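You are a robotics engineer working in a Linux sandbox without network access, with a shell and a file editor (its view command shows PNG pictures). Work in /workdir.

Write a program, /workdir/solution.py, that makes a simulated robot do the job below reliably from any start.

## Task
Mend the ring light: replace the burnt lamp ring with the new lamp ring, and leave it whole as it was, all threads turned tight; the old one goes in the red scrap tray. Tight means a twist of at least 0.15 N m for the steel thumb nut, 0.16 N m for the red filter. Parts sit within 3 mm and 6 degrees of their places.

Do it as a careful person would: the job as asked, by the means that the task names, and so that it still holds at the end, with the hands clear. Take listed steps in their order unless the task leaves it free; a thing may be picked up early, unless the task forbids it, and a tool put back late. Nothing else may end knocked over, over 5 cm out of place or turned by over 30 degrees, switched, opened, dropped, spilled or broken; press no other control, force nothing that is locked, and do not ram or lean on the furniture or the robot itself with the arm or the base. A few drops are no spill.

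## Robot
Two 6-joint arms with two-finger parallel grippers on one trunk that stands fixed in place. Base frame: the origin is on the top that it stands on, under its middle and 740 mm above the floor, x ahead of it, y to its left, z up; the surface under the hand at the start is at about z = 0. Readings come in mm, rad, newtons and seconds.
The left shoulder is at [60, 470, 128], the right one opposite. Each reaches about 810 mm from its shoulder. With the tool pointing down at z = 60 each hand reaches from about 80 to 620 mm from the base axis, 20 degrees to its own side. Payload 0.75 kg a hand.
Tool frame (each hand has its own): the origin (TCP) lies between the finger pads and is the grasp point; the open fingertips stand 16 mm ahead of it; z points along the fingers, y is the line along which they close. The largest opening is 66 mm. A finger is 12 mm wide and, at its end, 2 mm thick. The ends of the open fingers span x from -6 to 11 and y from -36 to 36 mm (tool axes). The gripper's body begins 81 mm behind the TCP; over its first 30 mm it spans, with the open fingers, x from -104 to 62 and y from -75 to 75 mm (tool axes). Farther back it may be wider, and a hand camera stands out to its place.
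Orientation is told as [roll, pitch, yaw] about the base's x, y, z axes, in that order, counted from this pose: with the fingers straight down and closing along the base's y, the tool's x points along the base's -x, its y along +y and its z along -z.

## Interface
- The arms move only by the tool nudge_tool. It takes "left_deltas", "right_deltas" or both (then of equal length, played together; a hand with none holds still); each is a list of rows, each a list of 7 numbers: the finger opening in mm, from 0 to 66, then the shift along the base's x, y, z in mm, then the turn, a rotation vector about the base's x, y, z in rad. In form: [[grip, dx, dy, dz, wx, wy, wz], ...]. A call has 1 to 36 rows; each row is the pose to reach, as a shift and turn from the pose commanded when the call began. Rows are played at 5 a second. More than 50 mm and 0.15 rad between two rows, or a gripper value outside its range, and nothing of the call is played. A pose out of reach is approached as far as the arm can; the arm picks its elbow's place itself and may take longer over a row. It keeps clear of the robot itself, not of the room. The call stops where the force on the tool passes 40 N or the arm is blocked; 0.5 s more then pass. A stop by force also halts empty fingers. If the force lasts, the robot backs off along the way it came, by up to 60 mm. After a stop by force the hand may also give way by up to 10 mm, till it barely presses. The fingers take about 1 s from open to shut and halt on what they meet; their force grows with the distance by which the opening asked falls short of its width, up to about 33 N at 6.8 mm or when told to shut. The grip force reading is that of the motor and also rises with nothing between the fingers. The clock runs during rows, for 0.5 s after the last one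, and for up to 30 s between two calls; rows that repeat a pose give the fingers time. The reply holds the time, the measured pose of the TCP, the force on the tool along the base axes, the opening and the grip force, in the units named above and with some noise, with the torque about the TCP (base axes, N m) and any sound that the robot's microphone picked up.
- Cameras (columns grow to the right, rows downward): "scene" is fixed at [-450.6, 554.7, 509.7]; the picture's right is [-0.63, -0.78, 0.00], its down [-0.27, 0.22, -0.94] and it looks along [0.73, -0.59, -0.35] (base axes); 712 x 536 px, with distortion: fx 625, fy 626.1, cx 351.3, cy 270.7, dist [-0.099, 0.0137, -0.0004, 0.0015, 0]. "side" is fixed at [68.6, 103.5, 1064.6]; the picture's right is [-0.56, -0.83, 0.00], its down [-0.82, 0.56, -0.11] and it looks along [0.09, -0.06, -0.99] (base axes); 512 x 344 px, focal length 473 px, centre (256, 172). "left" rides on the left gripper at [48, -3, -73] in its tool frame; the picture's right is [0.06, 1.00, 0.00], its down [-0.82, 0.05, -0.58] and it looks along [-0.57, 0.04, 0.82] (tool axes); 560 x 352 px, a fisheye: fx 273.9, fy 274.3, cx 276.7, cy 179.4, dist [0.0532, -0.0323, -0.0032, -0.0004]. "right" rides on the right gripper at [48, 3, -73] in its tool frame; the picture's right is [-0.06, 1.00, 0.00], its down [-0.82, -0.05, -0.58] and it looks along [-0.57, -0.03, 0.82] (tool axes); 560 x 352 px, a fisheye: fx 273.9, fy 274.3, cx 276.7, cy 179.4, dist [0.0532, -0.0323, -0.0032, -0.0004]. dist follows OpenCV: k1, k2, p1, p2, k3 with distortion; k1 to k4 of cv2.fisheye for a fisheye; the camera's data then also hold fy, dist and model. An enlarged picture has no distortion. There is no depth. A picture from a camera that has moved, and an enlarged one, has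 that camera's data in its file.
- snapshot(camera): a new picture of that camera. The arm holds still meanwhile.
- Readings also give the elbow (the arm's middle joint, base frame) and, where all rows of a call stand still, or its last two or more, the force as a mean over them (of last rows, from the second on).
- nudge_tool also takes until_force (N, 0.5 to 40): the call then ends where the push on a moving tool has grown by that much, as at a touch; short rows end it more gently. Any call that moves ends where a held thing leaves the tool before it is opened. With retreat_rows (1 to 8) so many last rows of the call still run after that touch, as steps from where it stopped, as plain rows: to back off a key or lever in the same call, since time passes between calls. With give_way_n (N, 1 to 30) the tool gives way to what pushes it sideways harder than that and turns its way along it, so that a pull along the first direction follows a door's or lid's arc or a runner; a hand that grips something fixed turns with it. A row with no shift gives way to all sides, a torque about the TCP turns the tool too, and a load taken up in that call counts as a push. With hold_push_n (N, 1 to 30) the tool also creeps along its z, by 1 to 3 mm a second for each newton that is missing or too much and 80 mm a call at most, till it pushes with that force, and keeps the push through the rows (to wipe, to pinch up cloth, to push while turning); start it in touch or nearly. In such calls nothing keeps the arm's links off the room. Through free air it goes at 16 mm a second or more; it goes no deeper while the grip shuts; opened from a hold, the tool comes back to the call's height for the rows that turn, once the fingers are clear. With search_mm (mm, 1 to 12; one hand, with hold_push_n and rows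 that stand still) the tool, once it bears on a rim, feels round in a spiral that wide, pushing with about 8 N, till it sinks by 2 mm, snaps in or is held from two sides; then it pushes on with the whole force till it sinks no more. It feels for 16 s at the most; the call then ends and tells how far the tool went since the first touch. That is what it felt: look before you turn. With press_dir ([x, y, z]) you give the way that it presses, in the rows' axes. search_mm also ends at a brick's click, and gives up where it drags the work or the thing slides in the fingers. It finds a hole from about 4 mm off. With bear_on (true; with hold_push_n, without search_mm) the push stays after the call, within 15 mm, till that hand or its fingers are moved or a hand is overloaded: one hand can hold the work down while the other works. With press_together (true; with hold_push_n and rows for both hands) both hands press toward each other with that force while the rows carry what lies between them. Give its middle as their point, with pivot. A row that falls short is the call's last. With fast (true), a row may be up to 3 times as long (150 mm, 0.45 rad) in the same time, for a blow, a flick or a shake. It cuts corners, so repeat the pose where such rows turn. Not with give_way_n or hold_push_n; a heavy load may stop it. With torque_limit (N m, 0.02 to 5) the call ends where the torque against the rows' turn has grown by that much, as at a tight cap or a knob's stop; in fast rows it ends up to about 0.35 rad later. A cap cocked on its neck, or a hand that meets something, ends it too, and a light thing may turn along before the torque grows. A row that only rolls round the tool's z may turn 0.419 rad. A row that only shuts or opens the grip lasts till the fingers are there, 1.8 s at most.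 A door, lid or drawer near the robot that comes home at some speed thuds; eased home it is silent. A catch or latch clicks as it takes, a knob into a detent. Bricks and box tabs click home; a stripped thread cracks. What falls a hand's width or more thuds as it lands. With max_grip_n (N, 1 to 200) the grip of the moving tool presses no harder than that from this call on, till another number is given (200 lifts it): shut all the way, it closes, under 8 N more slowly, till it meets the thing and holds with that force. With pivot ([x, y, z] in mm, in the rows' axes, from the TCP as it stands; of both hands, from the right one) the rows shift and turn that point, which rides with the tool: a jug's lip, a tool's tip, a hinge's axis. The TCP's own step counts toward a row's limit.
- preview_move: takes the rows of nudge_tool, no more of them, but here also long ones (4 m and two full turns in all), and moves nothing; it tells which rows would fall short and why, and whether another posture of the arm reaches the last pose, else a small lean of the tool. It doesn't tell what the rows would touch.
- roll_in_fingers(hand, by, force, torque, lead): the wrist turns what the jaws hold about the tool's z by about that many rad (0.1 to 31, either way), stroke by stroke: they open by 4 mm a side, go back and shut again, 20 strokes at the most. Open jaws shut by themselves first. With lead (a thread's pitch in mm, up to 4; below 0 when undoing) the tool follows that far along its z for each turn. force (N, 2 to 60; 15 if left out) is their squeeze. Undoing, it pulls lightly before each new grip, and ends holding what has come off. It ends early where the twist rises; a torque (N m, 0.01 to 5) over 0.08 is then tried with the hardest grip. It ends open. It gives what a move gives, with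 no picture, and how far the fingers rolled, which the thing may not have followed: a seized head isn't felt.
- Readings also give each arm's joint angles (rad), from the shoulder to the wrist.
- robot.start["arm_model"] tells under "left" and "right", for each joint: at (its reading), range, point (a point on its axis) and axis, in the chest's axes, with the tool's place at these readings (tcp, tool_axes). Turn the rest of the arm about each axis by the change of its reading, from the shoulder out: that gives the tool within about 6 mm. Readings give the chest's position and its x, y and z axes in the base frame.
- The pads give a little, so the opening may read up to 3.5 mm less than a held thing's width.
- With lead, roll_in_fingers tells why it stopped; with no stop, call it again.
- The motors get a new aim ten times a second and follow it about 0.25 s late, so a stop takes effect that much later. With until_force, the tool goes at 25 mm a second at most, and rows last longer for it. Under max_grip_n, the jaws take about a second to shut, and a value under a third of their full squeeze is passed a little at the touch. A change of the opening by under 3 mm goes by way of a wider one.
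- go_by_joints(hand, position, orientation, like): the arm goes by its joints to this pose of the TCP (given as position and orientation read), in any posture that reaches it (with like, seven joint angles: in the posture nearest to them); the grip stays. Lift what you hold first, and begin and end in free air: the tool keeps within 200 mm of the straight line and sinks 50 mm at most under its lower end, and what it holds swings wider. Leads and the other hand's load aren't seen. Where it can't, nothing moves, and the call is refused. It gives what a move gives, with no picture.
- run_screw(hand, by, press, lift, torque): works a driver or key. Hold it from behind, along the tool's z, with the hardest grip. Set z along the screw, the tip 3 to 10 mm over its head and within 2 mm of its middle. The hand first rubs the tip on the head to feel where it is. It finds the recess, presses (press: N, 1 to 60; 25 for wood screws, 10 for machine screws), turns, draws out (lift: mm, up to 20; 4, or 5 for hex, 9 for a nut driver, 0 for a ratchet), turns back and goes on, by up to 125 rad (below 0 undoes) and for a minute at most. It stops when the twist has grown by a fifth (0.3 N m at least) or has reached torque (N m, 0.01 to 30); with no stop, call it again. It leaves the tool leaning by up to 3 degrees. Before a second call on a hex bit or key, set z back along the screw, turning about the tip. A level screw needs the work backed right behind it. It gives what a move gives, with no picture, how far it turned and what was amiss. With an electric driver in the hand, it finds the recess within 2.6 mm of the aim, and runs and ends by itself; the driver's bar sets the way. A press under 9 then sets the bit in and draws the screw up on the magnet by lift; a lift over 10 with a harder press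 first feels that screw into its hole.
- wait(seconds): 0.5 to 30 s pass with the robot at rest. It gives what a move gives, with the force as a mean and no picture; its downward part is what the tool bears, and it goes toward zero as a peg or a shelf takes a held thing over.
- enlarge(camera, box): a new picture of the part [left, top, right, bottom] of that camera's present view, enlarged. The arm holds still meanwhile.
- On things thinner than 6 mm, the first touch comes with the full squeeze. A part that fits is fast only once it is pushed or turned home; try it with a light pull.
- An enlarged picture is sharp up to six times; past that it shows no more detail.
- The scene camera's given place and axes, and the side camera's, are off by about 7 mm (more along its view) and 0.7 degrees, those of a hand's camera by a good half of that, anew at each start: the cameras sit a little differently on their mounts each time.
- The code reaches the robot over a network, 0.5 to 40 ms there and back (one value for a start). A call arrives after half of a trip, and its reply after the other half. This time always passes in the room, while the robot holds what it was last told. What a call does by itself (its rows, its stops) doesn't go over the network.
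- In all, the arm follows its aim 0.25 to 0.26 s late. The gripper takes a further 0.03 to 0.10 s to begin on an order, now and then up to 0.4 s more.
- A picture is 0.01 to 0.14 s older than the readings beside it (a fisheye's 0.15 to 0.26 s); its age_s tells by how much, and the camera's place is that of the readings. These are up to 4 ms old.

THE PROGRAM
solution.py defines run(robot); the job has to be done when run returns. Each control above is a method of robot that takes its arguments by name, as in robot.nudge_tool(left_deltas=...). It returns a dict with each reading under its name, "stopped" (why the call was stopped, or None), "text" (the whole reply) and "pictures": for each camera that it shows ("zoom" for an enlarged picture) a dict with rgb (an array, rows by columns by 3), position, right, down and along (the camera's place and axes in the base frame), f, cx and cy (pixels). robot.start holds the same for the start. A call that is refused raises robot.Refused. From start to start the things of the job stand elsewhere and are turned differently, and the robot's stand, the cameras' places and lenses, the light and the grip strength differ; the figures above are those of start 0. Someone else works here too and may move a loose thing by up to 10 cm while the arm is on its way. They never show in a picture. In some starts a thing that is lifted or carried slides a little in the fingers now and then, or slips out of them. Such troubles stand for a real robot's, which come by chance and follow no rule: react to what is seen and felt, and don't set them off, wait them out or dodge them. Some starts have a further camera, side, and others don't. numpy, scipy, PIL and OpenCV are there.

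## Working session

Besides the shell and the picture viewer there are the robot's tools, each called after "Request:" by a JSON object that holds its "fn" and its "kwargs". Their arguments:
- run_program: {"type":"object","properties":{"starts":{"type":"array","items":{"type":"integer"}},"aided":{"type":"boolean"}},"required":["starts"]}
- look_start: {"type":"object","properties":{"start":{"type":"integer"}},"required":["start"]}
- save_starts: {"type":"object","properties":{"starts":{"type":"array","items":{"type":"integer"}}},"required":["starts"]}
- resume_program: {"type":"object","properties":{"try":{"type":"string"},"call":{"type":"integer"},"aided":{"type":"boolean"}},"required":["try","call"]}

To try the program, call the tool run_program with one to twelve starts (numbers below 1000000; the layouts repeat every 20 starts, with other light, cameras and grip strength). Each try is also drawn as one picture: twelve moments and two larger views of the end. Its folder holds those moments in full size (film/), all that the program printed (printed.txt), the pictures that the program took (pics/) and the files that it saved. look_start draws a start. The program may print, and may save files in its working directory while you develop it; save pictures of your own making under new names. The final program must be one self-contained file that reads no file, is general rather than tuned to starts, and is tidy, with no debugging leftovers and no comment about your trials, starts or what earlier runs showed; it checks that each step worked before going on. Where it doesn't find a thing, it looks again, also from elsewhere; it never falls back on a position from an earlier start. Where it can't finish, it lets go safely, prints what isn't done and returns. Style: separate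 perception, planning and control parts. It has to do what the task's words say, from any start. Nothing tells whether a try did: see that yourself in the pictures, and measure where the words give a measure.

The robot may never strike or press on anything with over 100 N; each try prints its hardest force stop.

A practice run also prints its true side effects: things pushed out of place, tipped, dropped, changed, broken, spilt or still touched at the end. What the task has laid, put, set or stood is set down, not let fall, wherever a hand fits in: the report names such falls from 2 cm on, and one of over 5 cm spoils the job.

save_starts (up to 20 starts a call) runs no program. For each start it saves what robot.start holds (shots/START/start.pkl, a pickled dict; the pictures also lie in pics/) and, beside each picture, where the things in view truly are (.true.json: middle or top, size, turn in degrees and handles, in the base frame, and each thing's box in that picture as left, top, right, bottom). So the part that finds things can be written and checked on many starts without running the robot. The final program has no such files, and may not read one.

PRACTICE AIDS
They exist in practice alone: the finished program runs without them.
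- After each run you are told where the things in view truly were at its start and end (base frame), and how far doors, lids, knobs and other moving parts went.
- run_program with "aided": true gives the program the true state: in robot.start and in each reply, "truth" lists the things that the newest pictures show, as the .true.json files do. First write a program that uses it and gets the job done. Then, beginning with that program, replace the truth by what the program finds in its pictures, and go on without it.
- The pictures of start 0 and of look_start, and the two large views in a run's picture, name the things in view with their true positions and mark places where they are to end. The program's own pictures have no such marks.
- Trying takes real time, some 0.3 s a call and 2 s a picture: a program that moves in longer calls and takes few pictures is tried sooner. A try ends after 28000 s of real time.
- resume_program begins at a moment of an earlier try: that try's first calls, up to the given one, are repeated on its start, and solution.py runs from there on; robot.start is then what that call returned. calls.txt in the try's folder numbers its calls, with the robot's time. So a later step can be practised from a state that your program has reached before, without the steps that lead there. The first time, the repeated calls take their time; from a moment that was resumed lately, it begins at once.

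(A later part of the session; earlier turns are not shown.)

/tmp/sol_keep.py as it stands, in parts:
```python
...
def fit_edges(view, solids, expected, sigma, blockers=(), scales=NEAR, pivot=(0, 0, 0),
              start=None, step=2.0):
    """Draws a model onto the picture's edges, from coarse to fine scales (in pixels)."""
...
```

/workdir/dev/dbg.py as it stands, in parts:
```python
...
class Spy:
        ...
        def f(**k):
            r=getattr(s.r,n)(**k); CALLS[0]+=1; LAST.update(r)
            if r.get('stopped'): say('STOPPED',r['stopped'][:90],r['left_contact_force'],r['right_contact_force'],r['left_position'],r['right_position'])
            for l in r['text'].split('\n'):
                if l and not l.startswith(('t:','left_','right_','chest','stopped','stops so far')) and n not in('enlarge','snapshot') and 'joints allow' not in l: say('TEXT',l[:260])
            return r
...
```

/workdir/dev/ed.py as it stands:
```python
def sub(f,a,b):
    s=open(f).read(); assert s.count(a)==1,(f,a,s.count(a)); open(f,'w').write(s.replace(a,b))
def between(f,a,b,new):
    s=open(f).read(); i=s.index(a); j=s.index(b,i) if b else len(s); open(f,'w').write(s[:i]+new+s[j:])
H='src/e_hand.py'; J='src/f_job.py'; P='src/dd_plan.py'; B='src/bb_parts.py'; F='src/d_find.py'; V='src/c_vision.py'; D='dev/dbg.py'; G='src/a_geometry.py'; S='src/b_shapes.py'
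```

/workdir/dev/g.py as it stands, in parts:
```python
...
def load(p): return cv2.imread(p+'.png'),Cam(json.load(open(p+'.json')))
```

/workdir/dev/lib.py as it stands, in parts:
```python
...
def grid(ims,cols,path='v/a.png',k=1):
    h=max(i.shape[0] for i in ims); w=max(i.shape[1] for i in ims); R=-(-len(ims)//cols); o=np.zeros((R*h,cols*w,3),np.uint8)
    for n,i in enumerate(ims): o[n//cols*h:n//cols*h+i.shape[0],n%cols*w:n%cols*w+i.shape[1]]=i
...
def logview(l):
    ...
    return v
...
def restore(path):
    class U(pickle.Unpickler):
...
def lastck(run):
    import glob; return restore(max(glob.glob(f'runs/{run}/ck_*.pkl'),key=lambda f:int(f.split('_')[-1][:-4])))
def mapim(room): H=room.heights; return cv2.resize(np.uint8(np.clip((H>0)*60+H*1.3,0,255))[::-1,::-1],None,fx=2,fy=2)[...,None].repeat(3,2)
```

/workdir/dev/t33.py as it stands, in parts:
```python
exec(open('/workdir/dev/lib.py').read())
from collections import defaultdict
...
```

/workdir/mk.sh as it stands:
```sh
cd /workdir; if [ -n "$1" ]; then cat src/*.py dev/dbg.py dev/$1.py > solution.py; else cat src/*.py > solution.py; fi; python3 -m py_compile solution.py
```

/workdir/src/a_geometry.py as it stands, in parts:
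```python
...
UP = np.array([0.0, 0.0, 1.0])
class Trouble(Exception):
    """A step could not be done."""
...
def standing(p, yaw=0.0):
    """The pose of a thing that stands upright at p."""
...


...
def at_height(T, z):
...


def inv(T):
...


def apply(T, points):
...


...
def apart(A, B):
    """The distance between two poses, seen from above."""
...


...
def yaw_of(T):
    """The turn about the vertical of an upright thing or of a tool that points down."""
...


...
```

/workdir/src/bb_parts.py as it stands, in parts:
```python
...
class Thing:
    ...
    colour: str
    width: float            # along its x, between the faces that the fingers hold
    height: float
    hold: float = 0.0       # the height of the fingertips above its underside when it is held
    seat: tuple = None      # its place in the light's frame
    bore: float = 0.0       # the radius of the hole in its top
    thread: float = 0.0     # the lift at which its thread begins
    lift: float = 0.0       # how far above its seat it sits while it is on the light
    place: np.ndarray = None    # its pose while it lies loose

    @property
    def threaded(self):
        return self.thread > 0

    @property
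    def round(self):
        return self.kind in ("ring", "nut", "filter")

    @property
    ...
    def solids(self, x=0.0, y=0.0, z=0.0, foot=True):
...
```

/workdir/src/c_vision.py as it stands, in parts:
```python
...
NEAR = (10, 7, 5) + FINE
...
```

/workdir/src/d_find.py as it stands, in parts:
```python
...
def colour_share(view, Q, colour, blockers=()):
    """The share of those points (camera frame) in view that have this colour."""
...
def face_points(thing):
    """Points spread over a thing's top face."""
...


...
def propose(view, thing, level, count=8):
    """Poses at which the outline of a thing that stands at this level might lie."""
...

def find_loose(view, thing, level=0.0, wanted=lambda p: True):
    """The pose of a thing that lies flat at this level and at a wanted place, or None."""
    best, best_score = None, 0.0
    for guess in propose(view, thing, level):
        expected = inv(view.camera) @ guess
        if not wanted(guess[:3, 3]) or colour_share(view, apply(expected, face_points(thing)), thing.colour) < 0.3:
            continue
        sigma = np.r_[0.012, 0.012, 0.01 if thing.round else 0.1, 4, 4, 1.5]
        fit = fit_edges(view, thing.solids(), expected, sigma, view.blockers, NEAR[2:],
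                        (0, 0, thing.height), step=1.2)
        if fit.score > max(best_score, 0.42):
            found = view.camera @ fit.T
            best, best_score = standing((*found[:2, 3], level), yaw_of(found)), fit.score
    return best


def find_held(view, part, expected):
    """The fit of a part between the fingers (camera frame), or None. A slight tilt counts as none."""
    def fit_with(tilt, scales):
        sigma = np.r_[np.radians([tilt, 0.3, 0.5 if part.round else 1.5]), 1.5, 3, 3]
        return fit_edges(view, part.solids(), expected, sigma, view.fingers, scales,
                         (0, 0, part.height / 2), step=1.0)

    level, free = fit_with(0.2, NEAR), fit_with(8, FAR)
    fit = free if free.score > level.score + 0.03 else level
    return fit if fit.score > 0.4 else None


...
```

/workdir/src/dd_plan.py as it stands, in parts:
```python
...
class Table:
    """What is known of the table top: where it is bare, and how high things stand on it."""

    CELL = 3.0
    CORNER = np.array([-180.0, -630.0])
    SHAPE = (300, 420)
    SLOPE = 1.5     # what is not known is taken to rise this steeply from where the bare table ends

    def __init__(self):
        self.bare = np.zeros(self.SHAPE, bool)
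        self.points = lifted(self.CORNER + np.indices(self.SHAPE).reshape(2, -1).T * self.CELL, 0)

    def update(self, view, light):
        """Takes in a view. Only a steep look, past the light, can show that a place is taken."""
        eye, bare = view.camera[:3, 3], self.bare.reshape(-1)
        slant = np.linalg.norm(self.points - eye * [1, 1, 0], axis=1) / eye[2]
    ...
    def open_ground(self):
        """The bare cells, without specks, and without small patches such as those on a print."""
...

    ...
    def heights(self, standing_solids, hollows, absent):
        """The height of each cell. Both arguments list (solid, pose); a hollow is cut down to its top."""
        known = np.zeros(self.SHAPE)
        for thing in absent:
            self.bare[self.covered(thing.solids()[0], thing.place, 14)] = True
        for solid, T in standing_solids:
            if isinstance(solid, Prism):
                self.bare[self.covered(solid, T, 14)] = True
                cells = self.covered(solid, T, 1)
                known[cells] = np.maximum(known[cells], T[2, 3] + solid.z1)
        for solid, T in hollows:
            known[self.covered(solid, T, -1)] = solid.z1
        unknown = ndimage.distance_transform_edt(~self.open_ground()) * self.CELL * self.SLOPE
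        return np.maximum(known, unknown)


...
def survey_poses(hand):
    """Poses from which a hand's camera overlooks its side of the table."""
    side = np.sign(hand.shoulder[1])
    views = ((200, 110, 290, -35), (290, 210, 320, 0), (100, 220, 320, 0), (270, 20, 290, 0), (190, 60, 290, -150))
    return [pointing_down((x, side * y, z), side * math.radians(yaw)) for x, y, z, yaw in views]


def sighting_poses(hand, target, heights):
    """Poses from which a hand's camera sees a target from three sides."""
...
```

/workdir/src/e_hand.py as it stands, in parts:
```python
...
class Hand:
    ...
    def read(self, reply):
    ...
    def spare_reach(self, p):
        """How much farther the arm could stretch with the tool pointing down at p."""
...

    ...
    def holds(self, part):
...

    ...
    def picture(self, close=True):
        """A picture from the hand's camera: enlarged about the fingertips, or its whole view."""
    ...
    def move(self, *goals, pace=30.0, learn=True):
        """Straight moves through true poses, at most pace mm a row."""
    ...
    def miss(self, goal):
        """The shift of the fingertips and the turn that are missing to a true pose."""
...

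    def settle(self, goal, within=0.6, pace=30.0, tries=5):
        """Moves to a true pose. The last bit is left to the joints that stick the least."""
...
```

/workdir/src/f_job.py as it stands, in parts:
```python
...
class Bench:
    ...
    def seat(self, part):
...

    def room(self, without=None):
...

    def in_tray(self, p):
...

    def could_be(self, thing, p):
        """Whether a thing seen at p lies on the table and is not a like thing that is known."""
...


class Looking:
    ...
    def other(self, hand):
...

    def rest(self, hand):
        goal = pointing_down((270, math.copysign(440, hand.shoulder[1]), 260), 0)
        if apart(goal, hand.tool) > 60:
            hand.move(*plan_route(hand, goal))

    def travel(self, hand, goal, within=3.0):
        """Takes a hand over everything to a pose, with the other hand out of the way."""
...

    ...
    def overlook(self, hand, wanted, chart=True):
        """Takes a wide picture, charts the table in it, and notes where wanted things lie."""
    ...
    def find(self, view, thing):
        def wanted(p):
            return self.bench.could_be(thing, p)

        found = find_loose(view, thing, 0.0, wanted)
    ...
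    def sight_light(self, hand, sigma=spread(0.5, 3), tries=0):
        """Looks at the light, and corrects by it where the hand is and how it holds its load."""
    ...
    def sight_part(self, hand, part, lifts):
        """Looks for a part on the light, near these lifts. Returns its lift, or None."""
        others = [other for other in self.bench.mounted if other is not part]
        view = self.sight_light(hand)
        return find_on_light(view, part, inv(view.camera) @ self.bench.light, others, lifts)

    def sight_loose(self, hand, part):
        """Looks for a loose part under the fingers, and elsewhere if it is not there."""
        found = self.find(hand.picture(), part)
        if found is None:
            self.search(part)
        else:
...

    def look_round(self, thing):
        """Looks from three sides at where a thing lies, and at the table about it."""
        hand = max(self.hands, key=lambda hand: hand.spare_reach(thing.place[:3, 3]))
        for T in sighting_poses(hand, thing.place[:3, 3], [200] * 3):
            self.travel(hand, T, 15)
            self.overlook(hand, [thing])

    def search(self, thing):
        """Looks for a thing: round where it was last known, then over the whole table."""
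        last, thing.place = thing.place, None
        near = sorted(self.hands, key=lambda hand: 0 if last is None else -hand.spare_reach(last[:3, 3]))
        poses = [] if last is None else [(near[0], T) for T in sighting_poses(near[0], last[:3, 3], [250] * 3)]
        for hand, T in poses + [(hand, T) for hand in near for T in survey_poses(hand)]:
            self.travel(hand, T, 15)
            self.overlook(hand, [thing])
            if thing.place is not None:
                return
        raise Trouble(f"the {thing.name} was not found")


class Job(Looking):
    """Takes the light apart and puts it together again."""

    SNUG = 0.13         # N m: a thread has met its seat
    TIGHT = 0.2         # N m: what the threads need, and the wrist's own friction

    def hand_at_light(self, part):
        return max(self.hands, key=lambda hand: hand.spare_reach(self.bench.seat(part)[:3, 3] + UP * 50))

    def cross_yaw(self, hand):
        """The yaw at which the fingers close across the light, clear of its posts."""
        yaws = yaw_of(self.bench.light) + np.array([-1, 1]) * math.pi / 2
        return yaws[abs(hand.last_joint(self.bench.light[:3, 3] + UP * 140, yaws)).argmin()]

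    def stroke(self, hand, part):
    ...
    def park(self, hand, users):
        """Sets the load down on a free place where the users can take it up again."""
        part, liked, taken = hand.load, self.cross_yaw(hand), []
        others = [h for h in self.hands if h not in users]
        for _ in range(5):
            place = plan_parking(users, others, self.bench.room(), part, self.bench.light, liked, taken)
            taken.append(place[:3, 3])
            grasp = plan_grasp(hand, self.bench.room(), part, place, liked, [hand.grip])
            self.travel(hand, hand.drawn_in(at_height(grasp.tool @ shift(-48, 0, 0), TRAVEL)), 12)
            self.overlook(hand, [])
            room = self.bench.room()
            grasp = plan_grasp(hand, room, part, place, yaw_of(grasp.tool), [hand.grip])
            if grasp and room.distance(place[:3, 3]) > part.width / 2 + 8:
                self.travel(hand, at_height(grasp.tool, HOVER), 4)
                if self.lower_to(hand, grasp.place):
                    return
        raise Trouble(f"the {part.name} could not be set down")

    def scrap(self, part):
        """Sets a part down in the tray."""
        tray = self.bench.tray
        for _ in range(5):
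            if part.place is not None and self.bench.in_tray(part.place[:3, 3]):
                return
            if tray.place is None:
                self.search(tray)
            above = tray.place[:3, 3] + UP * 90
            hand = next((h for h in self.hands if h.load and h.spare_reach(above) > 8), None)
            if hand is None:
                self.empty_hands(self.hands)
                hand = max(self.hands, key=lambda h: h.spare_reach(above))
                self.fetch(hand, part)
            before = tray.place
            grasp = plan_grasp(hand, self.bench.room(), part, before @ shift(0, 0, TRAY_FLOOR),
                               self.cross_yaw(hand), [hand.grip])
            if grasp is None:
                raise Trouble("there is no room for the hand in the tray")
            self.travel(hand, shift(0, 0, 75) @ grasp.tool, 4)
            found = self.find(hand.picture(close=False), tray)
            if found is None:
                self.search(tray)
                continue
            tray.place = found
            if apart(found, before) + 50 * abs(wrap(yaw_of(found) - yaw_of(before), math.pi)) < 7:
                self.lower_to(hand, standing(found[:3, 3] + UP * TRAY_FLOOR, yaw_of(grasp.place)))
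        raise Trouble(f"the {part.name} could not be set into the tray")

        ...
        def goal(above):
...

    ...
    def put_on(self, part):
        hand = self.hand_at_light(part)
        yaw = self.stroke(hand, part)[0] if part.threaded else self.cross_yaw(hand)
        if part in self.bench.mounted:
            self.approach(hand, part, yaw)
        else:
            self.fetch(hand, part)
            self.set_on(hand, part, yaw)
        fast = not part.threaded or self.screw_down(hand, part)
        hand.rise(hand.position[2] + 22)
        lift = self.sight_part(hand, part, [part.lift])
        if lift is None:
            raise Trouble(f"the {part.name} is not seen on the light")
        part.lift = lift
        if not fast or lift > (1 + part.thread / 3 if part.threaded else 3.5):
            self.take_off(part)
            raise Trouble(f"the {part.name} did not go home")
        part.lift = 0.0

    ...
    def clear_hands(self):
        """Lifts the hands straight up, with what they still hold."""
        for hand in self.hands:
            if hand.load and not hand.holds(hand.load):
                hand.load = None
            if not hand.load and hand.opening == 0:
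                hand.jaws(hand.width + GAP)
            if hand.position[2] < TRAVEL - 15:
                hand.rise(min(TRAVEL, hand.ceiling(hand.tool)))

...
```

View /workdir/v/a.png

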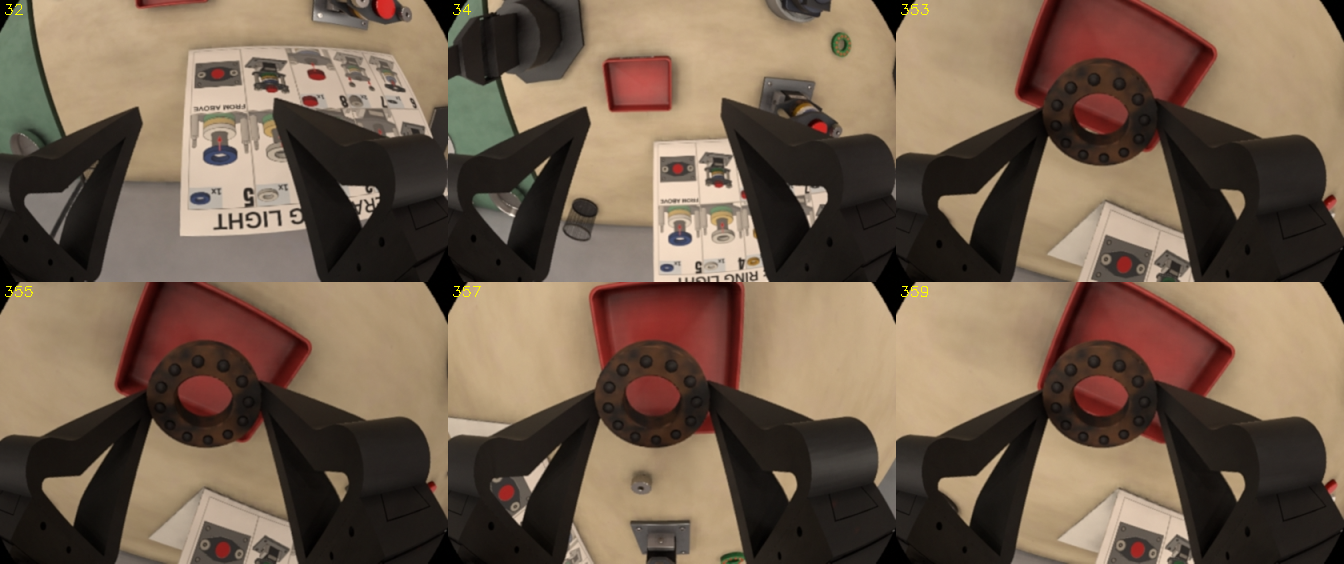

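```bash
cd /workdir; cp -r src /tmp/src_bak3; python3 - <<'E'
exec(open('dev/ed.py').read())
between(F,"def find_loose(","def find_held(",'''def find_loose(view, thing, level=0.0, wanted=lambda p: True):
    """The pose of a thing that lies flat at this level and at a wanted place, or None.

    Where it was last seen is tried too, and is preferred.
    """
    guesses = [(guess, 0.0) for guess in propose(view, thing, level)]
    guesses += [] if thing.place is None else [(at_height(thing.place, level), 0.1)]
    sigma = np.r_[0.012, 0.012, 0.01 if thing.round else 0.1, 4, 4, 1.5]
    best, best_score = None, 0.0
    for guess, bonus in guesses:
        expected = inv(view.camera) @ guess
        face = apply(expected, face_points(thing))
        if not wanted(guess[:3, 3]) or colour_share(view, face, thing.colour) < 0.3:
            continue
        fit = fit_edges(view, thing.solids(), expected, sigma, view.blockers, NEAR[2:],
                        (0, 0, thing.height), step=1.2)
        if fit.score > max(best_score - bonus, 0.42):
            found = view.camera @ fit.T
            best, best_score = standing((*found[:2, 3], level), yaw_of(found)), fit.score
    return best


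''')
sub(B,'''    place: np.ndarray = None    # its pose while it lies loose
''','''    place: np.ndarray = None    # its pose while it lies loose
    lost_at: np.ndarray = None  # where it was last known to be, while its place is not known
''')
sub(P,'''    SLOPE = 1.5     # what is not known is taken to rise this steeply from where the bare table ends
''','''    # What is not known is taken to rise from where the bare table ends, like a card that leans back.
    SLOPES = np.array([1.5, 6.0])
''')
sub(P,"ndimage.distance_transform_edt(~self.open_ground()) * self.CELL * self.SLOPE","ndimage.distance_transform_edt(~self.open_ground(), self.CELL * self.SLOPES)")
sub(P,'''    views = ((200, 110, 290, -35), (290, 210, 320, 0), (100, 220, 320, 0), (270, 20, 290, 0), (190, 60, 290, -150))
''','''    views = ((200, 110, 290, -35), (290, 210, 320, 0), (100, 220, 320, 0), (270, 20, 290, 0),
             (190, 60, 290, -150), (20, 200, 300, -120), (330, 420, 300, 0))
''')
sub(J,'''        def wanted(p):
            return self.bench.could_be(thing, p)
''','''        def wanted(p):
            return self.bench.could_be(thing, p) and self.nearest(p).spare_reach(p) > 0
''')
sub(J,'''    def rest(self, hand):''','''    def nearest(self, p):
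        return max(self.hands, key=lambda hand: hand.spare_reach(p))

    def rest(self, hand):''')
between(J,"    def look_round(","class Job(",'''    def look_round(self, thing):
        """Looks from three sides at where a thing seems to lie. Its place is dropped if it does not."""
        p = thing.place[:3, 3]
        hand, seen = self.nearest(p), False
        for T in sighting_poses(hand, p, [200] * 3):
            with suppress(Trouble):
                self.travel(hand, T, 15)
                view = hand.picture(close=False)
                self.bench.table.update(view, self.bench.light)
                found = self.find(view, thing)
                if found is not None and apart(found, thing.place) < 15:
                    thing.place, seen = found, True
        if not seen:
            thing.place = None

    def search(self, thing):
        """Looks for a thing: round where it was last known, then over the whole table."""
        thing.lost_at = last = thing.lost_at if thing.place is None else thing.place[:3, 3]
        thing.place = None
        first = self.hands[0] if last is None else self.nearest(last)
        poses = [] if last is None else [(first, T) for T in sighting_poses(first, last, [250] * 3)]
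        poses += [(hand, T) for hand in (first, self.other(first)) for T in survey_poses(hand)]
        for hand, T in poses:
            with suppress(Trouble):
                self.travel(hand, T, 15)
                self.overlook(hand, [thing])
            if thing.place is not None:
                self.look_round(thing)
            if thing.place is not None:
                return
        raise Trouble(f"the {thing.name} was not found")


''')
sub(J,"        return max(self.hands, key=lambda hand: hand.spare_reach(self.bench.seat(part)[:3, 3] + UP * 50))","        return self.nearest(self.bench.seat(part)[:3, 3])")
sub(J,"                hand = max(self.hands, key=lambda h: h.spare_reach(above))\n","                hand = self.nearest(above)\n")
sub(J,'''            if hand.load and not hand.holds(hand.load):
                hand.load = None
''','''            if hand.load and not hand.holds(hand.load):
                hand.load.lost_at, hand.load = hand.position, None
''')
sub(J,'''        if lift is None:
            raise Trouble(f"the {part.name} is not seen on the light")''','''        if lift is None:
            part.lost_at = hand.position
            raise Trouble(f"the {part.name} is not seen on the light")''')
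sub(J,'''        for _ in range(5):
            if part.place is not None and self.bench.in_tray(part.place[:3, 3]):
                return
''','''        for _ in range(6):
            if part.place is not None and self.bench.in_tray(part.place[:3, 3]):
                return
''')
sub(J,'''            self.sight_light(hand)
            hand.settle(goal(4), 0.7, pace=6, tries=4)
            self.sight_light(hand)
            hand.settle(goal(3), 0.6, pace=6, tries=4)
            hand.move(goal(-8), pace=2.5, learn=False)
''','''            self.sight_light(hand)
            for _ in range(4):
                hand.settle(goal(3.5), 0.6, pace=6, tries=4)
                self.sight_light(hand)
                if np.linalg.norm(hand.miss(goal(3.5))[0][:2]) < 0.9:
                    break
            hand.move(goal(-8), pace=2.5, learn=False)
''')
E
cat > dev/t34.py <<'E'
exec(open('/workdir/dev/lib.py').read())
run='023_start75'; j=restore(sorted([f for f in __import__('glob').glob(f'runs/{run}/ck_*.pkl') if int(f.split('_')[-1][:-4])<330],key=lambda f:int(f.split('_')[-1][:-4]))[-1])
print(j.bench.tray.place[:3,3],np.degrees(yaw_of(j.bench.tray.place)))
for l in pics.load(run):
    if 352<l['n']<362:
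        r=j.find(logview(l),j.bench.tray); print(l['n'],r[:3,3],np.degrees(yaw_of(r)))
ims=[mapim(lastck(r).bench.room()) for r in ('023_start79','023_start75','023_start73','023_start50')]
grid(ims,2,k=0.7)
E
python3 dev/t34.py
```

```text
[ 179.14 -278.5     0.  ] 177.0503414592192
353 [ 174.96 -278.12    0.  ] 176.94573366156973
355 [ 173.12 -278.43    0.  ] 176.73754940198754
357 [ 178.49 -281.31    0.  ] 176.58675530023152
359 [ 176.33 -278.35    0.  ] 177.41670284353478
361 [ 172.15 -281.91    0.  ] -2.766378971961749
```

View /workdir/v/a.png

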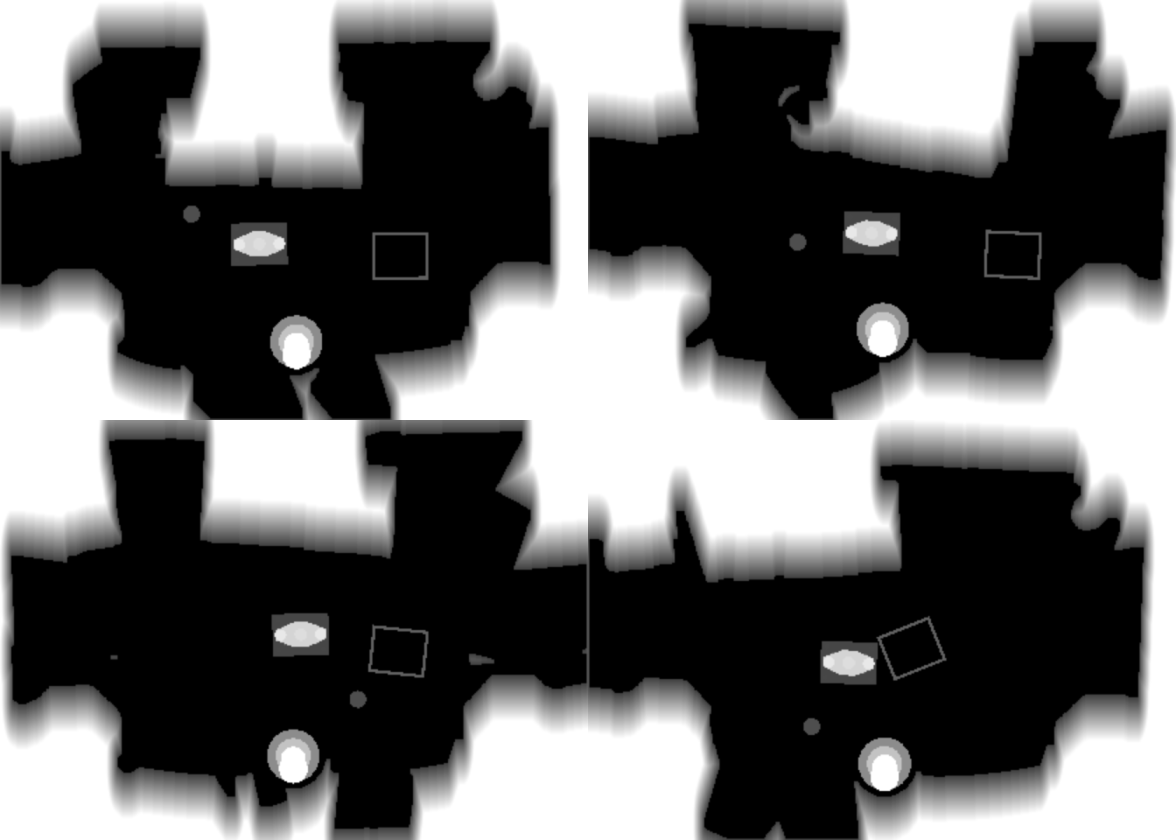

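```bash
cd /workdir; sh mk.sh full; cat > dev/sum.py <<'E'
import sys,re
for f in sys.argv[1:]:
    L=open(f+'/log.txt').read().split('\n')
    print(f,[l.split()[0]+':'+' '.join(l.split()[2:])[:70] for l in L if re.search(r' ! |STOPPED|TEXT|Traceback|Error',l) and 'commanded pose' not in l or 'STOPPED' in l][:14])
E
```

```text
(no output)
```

Request:
{"fn": "run_program", "kwargs": {"starts": [46,60,62,77,80,81,82,83,84,85], "aided": true}}

```text
start 46: the program ran to its end; ended at 1169 s after 598 calls; force stops 0; side effects: none; picture: runs/024_start46/film.png
truly, at the start (base frame, mm): lamp ring middle [177.0, 14.0, 7.0], turned -29.0 degrees; reflector ring middle [260.0, 80.0, 82.0], turned -90.0 degrees; diffuser ring middle [260.0, 80.0, 93.0], turned -90.0 degrees; polariser ring middle [260.0, 80.0, 103.0], turned -90.0 degrees; lamp clamp middle [260.0, 80.0, 113.0], turned -90.0 degrees; steel thumb nut middle [260.0, 123.0, 125.0], turned -90.0 degrees; steel thumb nut middle [260.0, 37.0, 125.0], turned -90.0 degrees; red filter middle [260.0, 80.0, 124.0], turned -90.0 degrees; burnt lamp ring middle [260.0, 80.0, 69.0], turned -90.0 degrees; red scrap tray top [230.0, -220.0, 4.0], turned -90.0 degrees; ring light leaflet middle [477.0, 67.0, 133.0], turned -85.0 degrees; scrap tray middle [230.0, -220.0, 14.0], turned -90.0 degrees
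truly, at the end (base frame, mm): lamp ring middle [260.0, 79.0, 69.0], turned 1.0 degrees; reflector ring middle [260.0, 80.0, 82.0], turned -98.0 degrees; diffuser ring middle [260.0, 79.0, 93.0], turned -89.0 degrees; polariser ring middle [260.0, 80.0, 103.0], turned -89.0 degrees; lamp clamp middle [260.0, 80.0, 113.0], turned -90.0 degrees; steel thumb nut middle [134.0, 444.0, 8.0], turned 127.0 degrees; steel thumb nut middle [305.0, 232.0, 8.0], turned -91.0 degrees; red filter middle [127.0, 166.0, 7.0], turned -73.0 degrees; burnt lamp ring middle [227.0, -217.0, 11.0], turned 30.0 degrees; red scrap tray top [229.0, -216.0, 4.0], turned -90.0 degrees; scrap tray middle [229.0, -216.0, 14.0], turned -90.0 degrees; notebook middle [550.0, 540.0, 7.0], turned -82.0 degrees; pen pot middle [600.0, -420.0, 49.0], turned -90.0 degrees; ring light leaflet middle [477.0, 67.0, 133.0], turned -85.0 degrees
Amiss: stopped in row 7 (left hand): the held thing left the tool; the commanded pose is now the measured one.
Amiss: no hand can get at the left thumb nut.
Amiss: no hand can get at the left thumb nut.
Amiss: no hand can get at the left thumb nut.
Amiss: no hand can get at the left thumb nut.
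Amiss: no hand can get at the left thumb nut.
Amiss: no hand can get at the left thumb nut.
Not done: put on the left thumb nut; put on the right thumb nut; put on the red filter.

start 60: the program ran to its end; ended at 1485 s after 846 calls; force stops 0; side effects: none; picture: runs/024_start60/film.png
truly, at the start (base frame, mm): lamp ring middle [128.0, 112.0, 7.0], turned 10.0 degrees; reflector ring middle [260.0, 80.0, 82.0], turned -90.0 degrees; diffuser ring middle [260.0, 80.0, 93.0], turned -90.0 degrees; polariser ring middle [260.0, 80.0, 103.0], turned -90.0 degrees; lamp clamp middle [260.0, 80.0, 113.0], turned -90.0 degrees; steel thumb nut middle [260.0, 123.0, 125.0], turned -90.0 degrees; steel thumb nut middle [260.0, 37.0, 125.0], turned -90.0 degrees; red filter middle [260.0, 80.0, 124.0], turned -90.0 degrees; burnt lamp ring middle [260.0, 80.0, 69.0], turned -90.0 degrees; red scrap tray top [230.0, -220.0, 4.0], turned -90.0 degrees; ring light leaflet middle [505.0, 198.0, 133.0], turned -80.0 degrees; scrap tray middle [230.0, -220.0, 14.0], turned -90.0 degrees
truly, at the end (base frame, mm): lamp ring middle [260.0, 80.0, 69.0], turned 11.0 degrees; reflector ring middle [260.0, 80.0, 82.0], turned -89.0 degrees; diffuser ring middle [261.0, 80.0, 93.0], turned -120.0 degrees; polariser ring middle [260.0, 80.0, 103.0], turned -89.0 degrees; lamp clamp middle [261.0, 80.0, 113.0], turned -90.0 degrees; steel thumb nut middle [260.0, 123.0, 125.0], turned -153.0 degrees; steel thumb nut middle [260.0, 37.0, 125.0], turned 150.0 degrees; red filter middle [260.0, 80.0, 124.0], turned -52.0 degrees; burnt lamp ring middle [228.0, -220.0, 11.0], turned -159.0 degrees; red scrap tray top [230.0, -220.0, 4.0], turned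 -90.0 degrees; scrap tray middle [230.0, -220.0, 14.0], turned -90.0 degrees; ring light leaflet middle [505.0, 198.0, 133.0], turned -80.0 degrees; pen pot middle [600.0, -420.0, 49.0], turned -90.0 degrees; notebook middle [550.0, 540.0, 7.0], turned -82.0 degrees
Amiss: stopped in row 8 (left hand): the held thing left the tool; the commanded pose is now the measured one.
The ring light is mended.

start 62: the program ran to its end; ended at 1432 s after 797 calls; force stops 0; side effects: none; picture: runs/024_start62/film.png
truly, at the start (base frame, mm): lamp ring middle [162.0, 93.0, 7.0], turned 175.0 degrees; reflector ring middle [310.0, 30.0, 82.0], turned -90.0 degrees; diffuser ring middle [310.0, 30.0, 93.0], turned -90.0 degrees; polariser ring middle [310.0, 30.0, 103.0], turned -90.0 degrees; lamp clamp middle [310.0, 30.0, 113.0], turned -90.0 degrees; steel thumb nut middle [310.0, 73.0, 125.0], turned -90.0 degrees; steel thumb nut middle [310.0, -13.0, 125.0], turned -90.0 degrees; red filter middle [310.0, 30.0, 124.0], turned -90.0 degrees; burnt lamp ring middle [310.0, 30.0, 69.0], turned -90.0 degrees; red scrap tray top [339.0, -130.0, 4.0], turned 67.0 degrees; scrap tray middle [339.0, -130.0, 14.0], turned 67.0 degrees; ring light leaflet middle [601.0, 69.0, 133.0], turned -95.0 degrees
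truly, at the end (base frame, mm): lamp ring middle [311.0, 30.0, 69.0], turned 174.0 degrees; reflector ring middle [310.0, 30.0, 82.0], turned -109.0 degrees; diffuser ring middle [311.0, 30.0, 93.0], turned -90.0 degrees; polariser ring middle [311.0, 30.0, 103.0], turned -91.0 degrees; lamp clamp middle [311.0, 30.0, 113.0], turned -90.0 degrees; steel thumb nut middle [310.0, 73.0, 125.0], turned -166.0 degrees; steel thumb nut middle [310.0, -13.0, 125.0], turned -173.0 degrees; red filter middle [310.0, 30.0, 124.0], turned -61.0 degrees; burnt lamp ring middle [343.0, -128.0, 11.0], turned -18.0 degrees; red scrap tray top [339.0, -130.0, 4.0], turned 67.0 degrees; notebook middle [600.0, 490.0, 7.0], turned -82.0 degrees; scrap tray middle [339.0, -130.0, 14.0], turned 67.0 degrees
The ring light is mended.

start 77: the program ran to its end; ended at 1549 s after 869 calls; force stops 0; side effects: none; picture: runs/024_start77/film.png
truly, at the start (base frame, mm): lamp ring middle [142.0, -128.0, 7.0], turned -123.0 degrees; reflector ring middle [260.0, 80.0, 82.0], turned -90.0 degrees; diffuser ring middle [260.0, 80.0, 93.0], turned -90.0 degrees; polariser ring middle [260.0, 80.0, 103.0], turned -90.0 degrees; lamp clamp middle [260.0, 80.0, 113.0], turned -90.0 degrees; steel thumb nut middle [260.0, 123.0, 125.0], turned -90.0 degrees; steel thumb nut middle [260.0, 37.0, 125.0], turned -90.0 degrees; red filter middle [260.0, 80.0, 124.0], turned -90.0 degrees; burnt lamp ring middle [260.0, 80.0, 69.0], turned -90.0 degrees; red scrap tray top [275.0, -80.0, 4.0], turned -85.0 degrees; scrap tray middle [275.0, -80.0, 14.0], turned -85.0 degrees; ring light leaflet middle [525.0, 3.0, 133.0], turned -89.0 degrees
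truly, at the end (base frame, mm): lamp ring middle [261.0, 80.0, 69.0], turned 57.0 degrees; reflector ring middle [261.0, 80.0, 82.0], turned -69.0 degrees; diffuser ring middle [261.0, 80.0, 93.0], turned -91.0 degrees; polariser ring middle [261.0, 80.0, 103.0], turned -99.0 degrees; lamp clamp middle [260.0, 79.0, 113.0], turned -90.0 degrees; steel thumb nut middle [260.0, 123.0, 125.0], turned 157.0 degrees; steel thumb nut middle [260.0, 37.0, 125.0], turned 163.0 degrees; red filter middle [260.0, 80.0, 124.0], turned 122.0 degrees; burnt lamp ring middle [274.0, -78.0, 11.0], turned 10.0 degrees; red scrap tray top [275.0, -80.0, 4.0], turned -85.0 degrees; pen pot middle [600.0, -420.0, 49.0], turned -90.0 degrees; notebook middle [550.0, 540.0, 7.0], turned -82.0 degrees; scrap tray middle [275.0, -80.0, 14.0], turned -85.0 degrees
The ring light is mended.

start 80: the program ran to its end; ended at 1409 s after 785 calls; force stops 0; side effects: none; picture: runs/024_start80/film.png
truly, at the start (base frame, mm): lamp ring middle [128.0, 112.0, 7.0], turned 10.0 degrees; reflector ring middle [260.0, 80.0, 82.0], turned -90.0 degrees; diffuser ring middle [260.0, 80.0, 93.0], turned -90.0 degrees; polariser ring middle [260.0, 80.0, 103.0], turned -90.0 degrees; lamp clamp middle [260.0, 80.0, 113.0], turned -90.0 degrees; steel thumb nut middle [260.0, 123.0, 125.0], turned -90.0 degrees; steel thumb nut middle [260.0, 37.0, 125.0], turned -90.0 degrees; red filter middle [260.0, 80.0, 124.0], turned -90.0 degrees; burnt lamp ring middle [260.0, 80.0, 69.0], turned -90.0 degrees; red scrap tray top [230.0, -220.0, 4.0], turned -90.0 degrees; ring light leaflet middle [505.0, 198.0, 133.0], turned -80.0 degrees; scrap tray middle [230.0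, -220.0, 14.0], turned -90.0 degrees
truly, at the end (base frame, mm): lamp ring middle [261.0, 80.0, 69.0], turned 10.0 degrees; reflector ring middle [260.0, 79.0, 82.0], turned -90.0 degrees; diffuser ring middle [260.0, 79.0, 93.0], turned -129.0 degrees; polariser ring middle [261.0, 80.0, 103.0], turned -69.0 degrees; lamp clamp middle [261.0, 80.0, 113.0], turned -90.0 degrees; steel thumb nut middle [260.0, 123.0, 125.0], turned 172.0 degrees; steel thumb nut middle [260.0, 37.0, 125.0], turned 160.0 degrees; red filter middle [260.0, 80.0, 124.0], turned -59.0 degrees; burnt lamp ring middle [229.0, -221.0, 11.0], turned 31.0 degrees; red scrap tray top [230.0, -220.0, 4.0], turned -90.0 degrees; scrap tray middle [230.0, -220.0, 14.0], turned -90.0 degrees; ring light leaflet middle [505.0, 198.0, 133.0], turned -80.0 degrees; pen pot middle [600.0, -420.0, 49.0], turned -90.0 degrees; notebook middle [550.0, 540.0, 7.0], turned -82.0 degrees
The ring light is mended.

start 81: the program ran to its end; ended at 1529 s after 847 calls; force stops 0; side effects: none; picture: runs/024_start81/film.png
truly, at the start (base frame, mm): lamp ring middle [226.0, -146.0, 7.0], turned -85.0 degrees; reflector ring middle [260.0, 30.0, 82.0], turned -90.0 degrees; diffuser ring middle [260.0, 30.0, 93.0], turned -90.0 degrees; polariser ring middle [260.0, 30.0, 103.0], turned -90.0 degrees; lamp clamp middle [260.0, 30.0, 113.0], turned -90.0 degrees; steel thumb nut middle [260.0, 73.0, 125.0], turned -90.0 degrees; steel thumb nut middle [260.0, -13.0, 125.0], turned -90.0 degrees; red filter middle [260.0, 30.0, 124.0], turned -90.0 degrees; burnt lamp ring middle [260.0, 30.0, 69.0], turned -90.0 degrees; red scrap tray top [230.0, -270.0, 4.0], turned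 -90.0 degrees; ring light leaflet middle [443.0, 60.0, 133.0], turned -97.0 degrees; scrap tray middle [230.0, -270.0, 14.0], turned -90.0 degrees
truly, at the end (base frame, mm): lamp ring middle [260.0, 29.0, 69.0], turned 25.0 degrees; reflector ring middle [260.0, 29.0, 82.0], turned -89.0 degrees; diffuser ring middle [260.0, 30.0, 93.0], turned -89.0 degrees; polariser ring middle [260.0, 29.0, 103.0], turned -89.0 degrees; lamp clamp middle [261.0, 30.0, 113.0], turned -90.0 degrees; steel thumb nut middle [260.0, 73.0, 125.0], turned 148.0 degrees; steel thumb nut middle [260.0, -13.0, 125.0], turned 179.0 degrees; red filter middle [260.0, 30.0, 124.0], turned -30.0 degrees; burnt lamp ring middle [228.0, -274.0, 11.0], turned -29.0 degrees; red scrap tray top [230.0, -270.0, 4.0], turned -90.0 degrees; scrap tray middle [230.0, -270.0, 14.0], turned -90.0 degrees; notebook middle [550.0, 490.0, 7.0], turned -82.0 degrees; pen pot middle [600.0, -470.0, 49.0], turned -90.0 degrees; ring light leaflet middle [443.0, 60.0, 133.0], turned -97.0 degrees
The ring light is mended.

start 82: the program ran to its end; ended at 1461 s after 826 calls; force stops 0; side effects: none; picture: runs/024_start82/film.png
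truly, at the start (base frame, mm): lamp ring middle [162.0, 93.0, 7.0], turned 175.0 degrees; reflector ring middle [310.0, 30.0, 82.0], turned -90.0 degrees; diffuser ring middle [310.0, 30.0, 93.0], turned -90.0 degrees; polariser ring middle [310.0, 30.0, 103.0], turned -90.0 degrees; lamp clamp middle [310.0, 30.0, 113.0], turned -90.0 degrees; steel thumb nut middle [310.0, 73.0, 125.0], turned -90.0 degrees; steel thumb nut middle [310.0, -13.0, 125.0], turned -90.0 degrees; red filter middle [310.0, 30.0, 124.0], turned -90.0 degrees; burnt lamp ring middle [310.0, 30.0, 69.0], turned -90.0 degrees; red scrap tray top [339.0, -130.0, 4.0], turned 67.0 degrees; scrap tray middle [339.0, -130.0, 14.0], turned 67.0 degrees; ring light leaflet middle [601.0, 69.0, 133.0], turned -95.0 degrees
truly, at the end (base frame, mm): lamp ring middle [310.0, 29.0, 69.0], turned 174.0 degrees; reflector ring middle [310.0, 29.0, 82.0], turned -89.0 degrees; diffuser ring middle [310.0, 30.0, 93.0], turned -88.0 degrees; polariser ring middle [310.0, 30.0, 103.0], turned -101.0 degrees; lamp clamp middle [311.0, 30.0, 113.0], turned -90.0 degrees; steel thumb nut middle [310.0, 73.0, 125.0], turned 170.0 degrees; steel thumb nut middle [310.0, -13.0, 125.0], turned -174.0 degrees; red filter middle [310.0, 30.0, 124.0], turned -71.0 degrees; burnt lamp ring middle [340.0, -131.0, 11.0], turned -20.0 degrees; red scrap tray top [339.0, -130.0, 4.0], turned 67.0 degrees; scrap tray middle [339.0, -130.0, 14.0], turned 67.0 degrees; notebook middle [600.0, 490.0, 7.0], turned -82.0 degrees
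The ring light is mended.

start 83: the program ran to its end; ended at 1691 s after 1094 calls; force stops 0; side effects: none; picture: runs/024_start83/film.png
truly, at the start (base frame, mm): lamp ring middle [153.0, -113.0, 7.0], turned -78.0 degrees; reflector ring middle [310.0, 30.0, 82.0], turned -90.0 degrees; diffuser ring middle [310.0, 30.0, 93.0], turned -90.0 degrees; polariser ring middle [310.0, 30.0, 103.0], turned -90.0 degrees; lamp clamp middle [310.0, 30.0, 113.0], turned -90.0 degrees; steel thumb nut middle [310.0, 73.0, 125.0], turned -90.0 degrees; steel thumb nut middle [310.0, -13.0, 125.0], turned -90.0 degrees; red filter middle [310.0, 30.0, 124.0], turned -90.0 degrees; burnt lamp ring middle [310.0, 30.0, 69.0], turned -90.0 degrees; red scrap tray top [280.0, -270.0, 4.0], turned -90.0 degrees; scrap tray middle [280.0, -270.0, 14.0], turned -90.0 degrees; ring light leaflet middle [573.0, -62.0, 133.0], turned -93.0 degrees
truly, at the end (base frame, mm): lamp ring middle [310.0, 29.0, 69.0], turned -79.0 degrees; reflector ring middle [311.0, 30.0, 82.0], turned -90.0 degrees; diffuser ring middle [311.0, 30.0, 93.0], turned -83.0 degrees; polariser ring middle [311.0, 30.0, 103.0], turned -90.0 degrees; lamp clamp middle [311.0, 30.0, 113.0], turned -90.0 degrees; steel thumb nut middle [310.0, 73.0, 125.0], turned 148.0 degrees; steel thumb nut middle [417.0, -88.0, 8.0], turned 64.0 degrees; red filter middle [331.0, 189.0, 7.0], turned 2.0 degrees; burnt lamp ring middle [284.0, -270.0, 11.0], turned -29.0 degrees; red scrap tray top [280.0, -270.0, 4.0], turned -90.0 degrees; scrap tray middle [280.0, -270.0, 14.0], turned -90.0 degrees; notebook middle [600.0, 490.0, 7.0], turned -82.0 degrees; pen pot middle [650.0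, -470.0, 49.0], turned -90.0 degrees
Amiss: the right thumb nut does not go on.
Amiss: the right thumb nut does not go on.
Amiss: the right thumb nut does not go on.
Amiss: the right thumb nut does not go on.
Amiss: the right thumb nut does not go on.
Amiss: the right thumb nut does not go on.
Not done: put on the right thumb nut; put on the red filter.

start 84: the program ran to its end; ended at 1480 s after 783 calls; force stops 0; side effects: none; picture: runs/024_start84/film.png
truly, at the start (base frame, mm): lamp ring middle [337.0, 149.0, 7.0], turned -112.0 degrees; reflector ring middle [260.0, 80.0, 82.0], turned -90.0 degrees; diffuser ring middle [260.0, 80.0, 93.0], turned -90.0 degrees; polariser ring middle [260.0, 80.0, 103.0], turned -90.0 degrees; lamp clamp middle [260.0, 80.0, 113.0], turned -90.0 degrees; steel thumb nut middle [260.0, 123.0, 125.0], turned -90.0 degrees; steel thumb nut middle [260.0, 37.0, 125.0], turned -90.0 degrees; red filter middle [260.0, 80.0, 124.0], turned -90.0 degrees; burnt lamp ring middle [260.0, 80.0, 69.0], turned -90.0 degrees; red scrap tray top [230.0, -220.0, 4.0], turned -90.0 degrees; ring light leaflet middle [507.0, 2.0, 133.0], turned -94.0 degrees; scrap tray middle [230.0, -220.0, 14.0], turned -90.0 degrees
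truly, at the end (base frame, mm): lamp ring middle [260.0, 79.0, 69.0], turned 101.0 degrees; reflector ring middle [260.0, 79.0, 82.0], turned -18.0 degrees; diffuser ring middle [261.0, 80.0, 93.0], turned -91.0 degrees; polariser ring middle [261.0, 80.0, 103.0], turned -90.0 degrees; lamp clamp middle [261.0, 80.0, 113.0], turned -90.0 degrees; steel thumb nut middle [260.0, 123.0, 125.0], turned 172.0 degrees; steel thumb nut middle [260.0, 37.0, 125.0], turned 165.0 degrees; red filter middle [260.0, 80.0, 124.0], turned -62.0 degrees; burnt lamp ring middle [234.0, -220.0, 11.0], turned -61.0 degrees; red scrap tray top [230.0, -220.0, 4.0], turned -90.0 degrees; scrap tray middle [230.0, -220.0, 14.0], turned -90.0 degrees; notebook middle [550.0, 540.0, 7.0], turned -82.0 degrees; pen pot middle [600.0, -420.0, 49.0], turned -90.0 degrees
The ring light is mended.

start 85: the program ran to its end; ended at 1371 s after 767 calls; force stops 0; side effects: none; picture: runs/024_start85/film.png
truly, at the start (base frame, mm): lamp ring middle [292.0, -44.0, 7.0], turned 163.0 degrees; reflector ring middle [260.0, 80.0, 82.0], turned -90.0 degrees; diffuser ring middle [260.0, 80.0, 93.0], turned -90.0 degrees; polariser ring middle [260.0, 80.0, 103.0], turned -90.0 degrees; lamp clamp middle [260.0, 80.0, 113.0], turned -90.0 degrees; steel thumb nut middle [260.0, 123.0, 125.0], turned -90.0 degrees; steel thumb nut middle [260.0, 37.0, 125.0], turned -90.0 degrees; red filter middle [260.0, 80.0, 124.0], turned -90.0 degrees; burnt lamp ring middle [260.0, 80.0, 69.0], turned -90.0 degrees; red scrap tray top [230.0, -220.0, 4.0], turned -90.0 degrees; scrap tray middle [230.0, -220.0, 14.0], turned -90.0 degrees; ring light leaflet middle [507.0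, 196.0, 133.0], turned -78.0 degrees
truly, at the end (base frame, mm): lamp ring middle [261.0, 80.0, 69.0], turned -177.0 degrees; reflector ring middle [260.0, 79.0, 82.0], turned -90.0 degrees; diffuser ring middle [260.0, 79.0, 93.0], turned -87.0 degrees; polariser ring middle [260.0, 79.0, 103.0], turned -91.0 degrees; lamp clamp middle [261.0, 80.0, 113.0], turned -90.0 degrees; steel thumb nut middle [260.0, 123.0, 125.0], turned -50.0 degrees; steel thumb nut middle [260.0, 37.0, 125.0], turned 162.0 degrees; red filter middle [260.0, 80.0, 124.0], turned -65.0 degrees; burnt lamp ring middle [228.0, -219.0, 11.0], turned 10.0 degrees; red scrap tray top [230.0, -220.0, 4.0], turned -90.0 degrees; scrap tray middle [230.0, -220.0, 14.0], turned -90.0 degrees; ring light leaflet middle [507.0, 196.0, 133.0], turned -78.0 degrees; notebook middle [550.0, 540.0, 7.0], turned -82.0 degrees
The ring light is mended.
```

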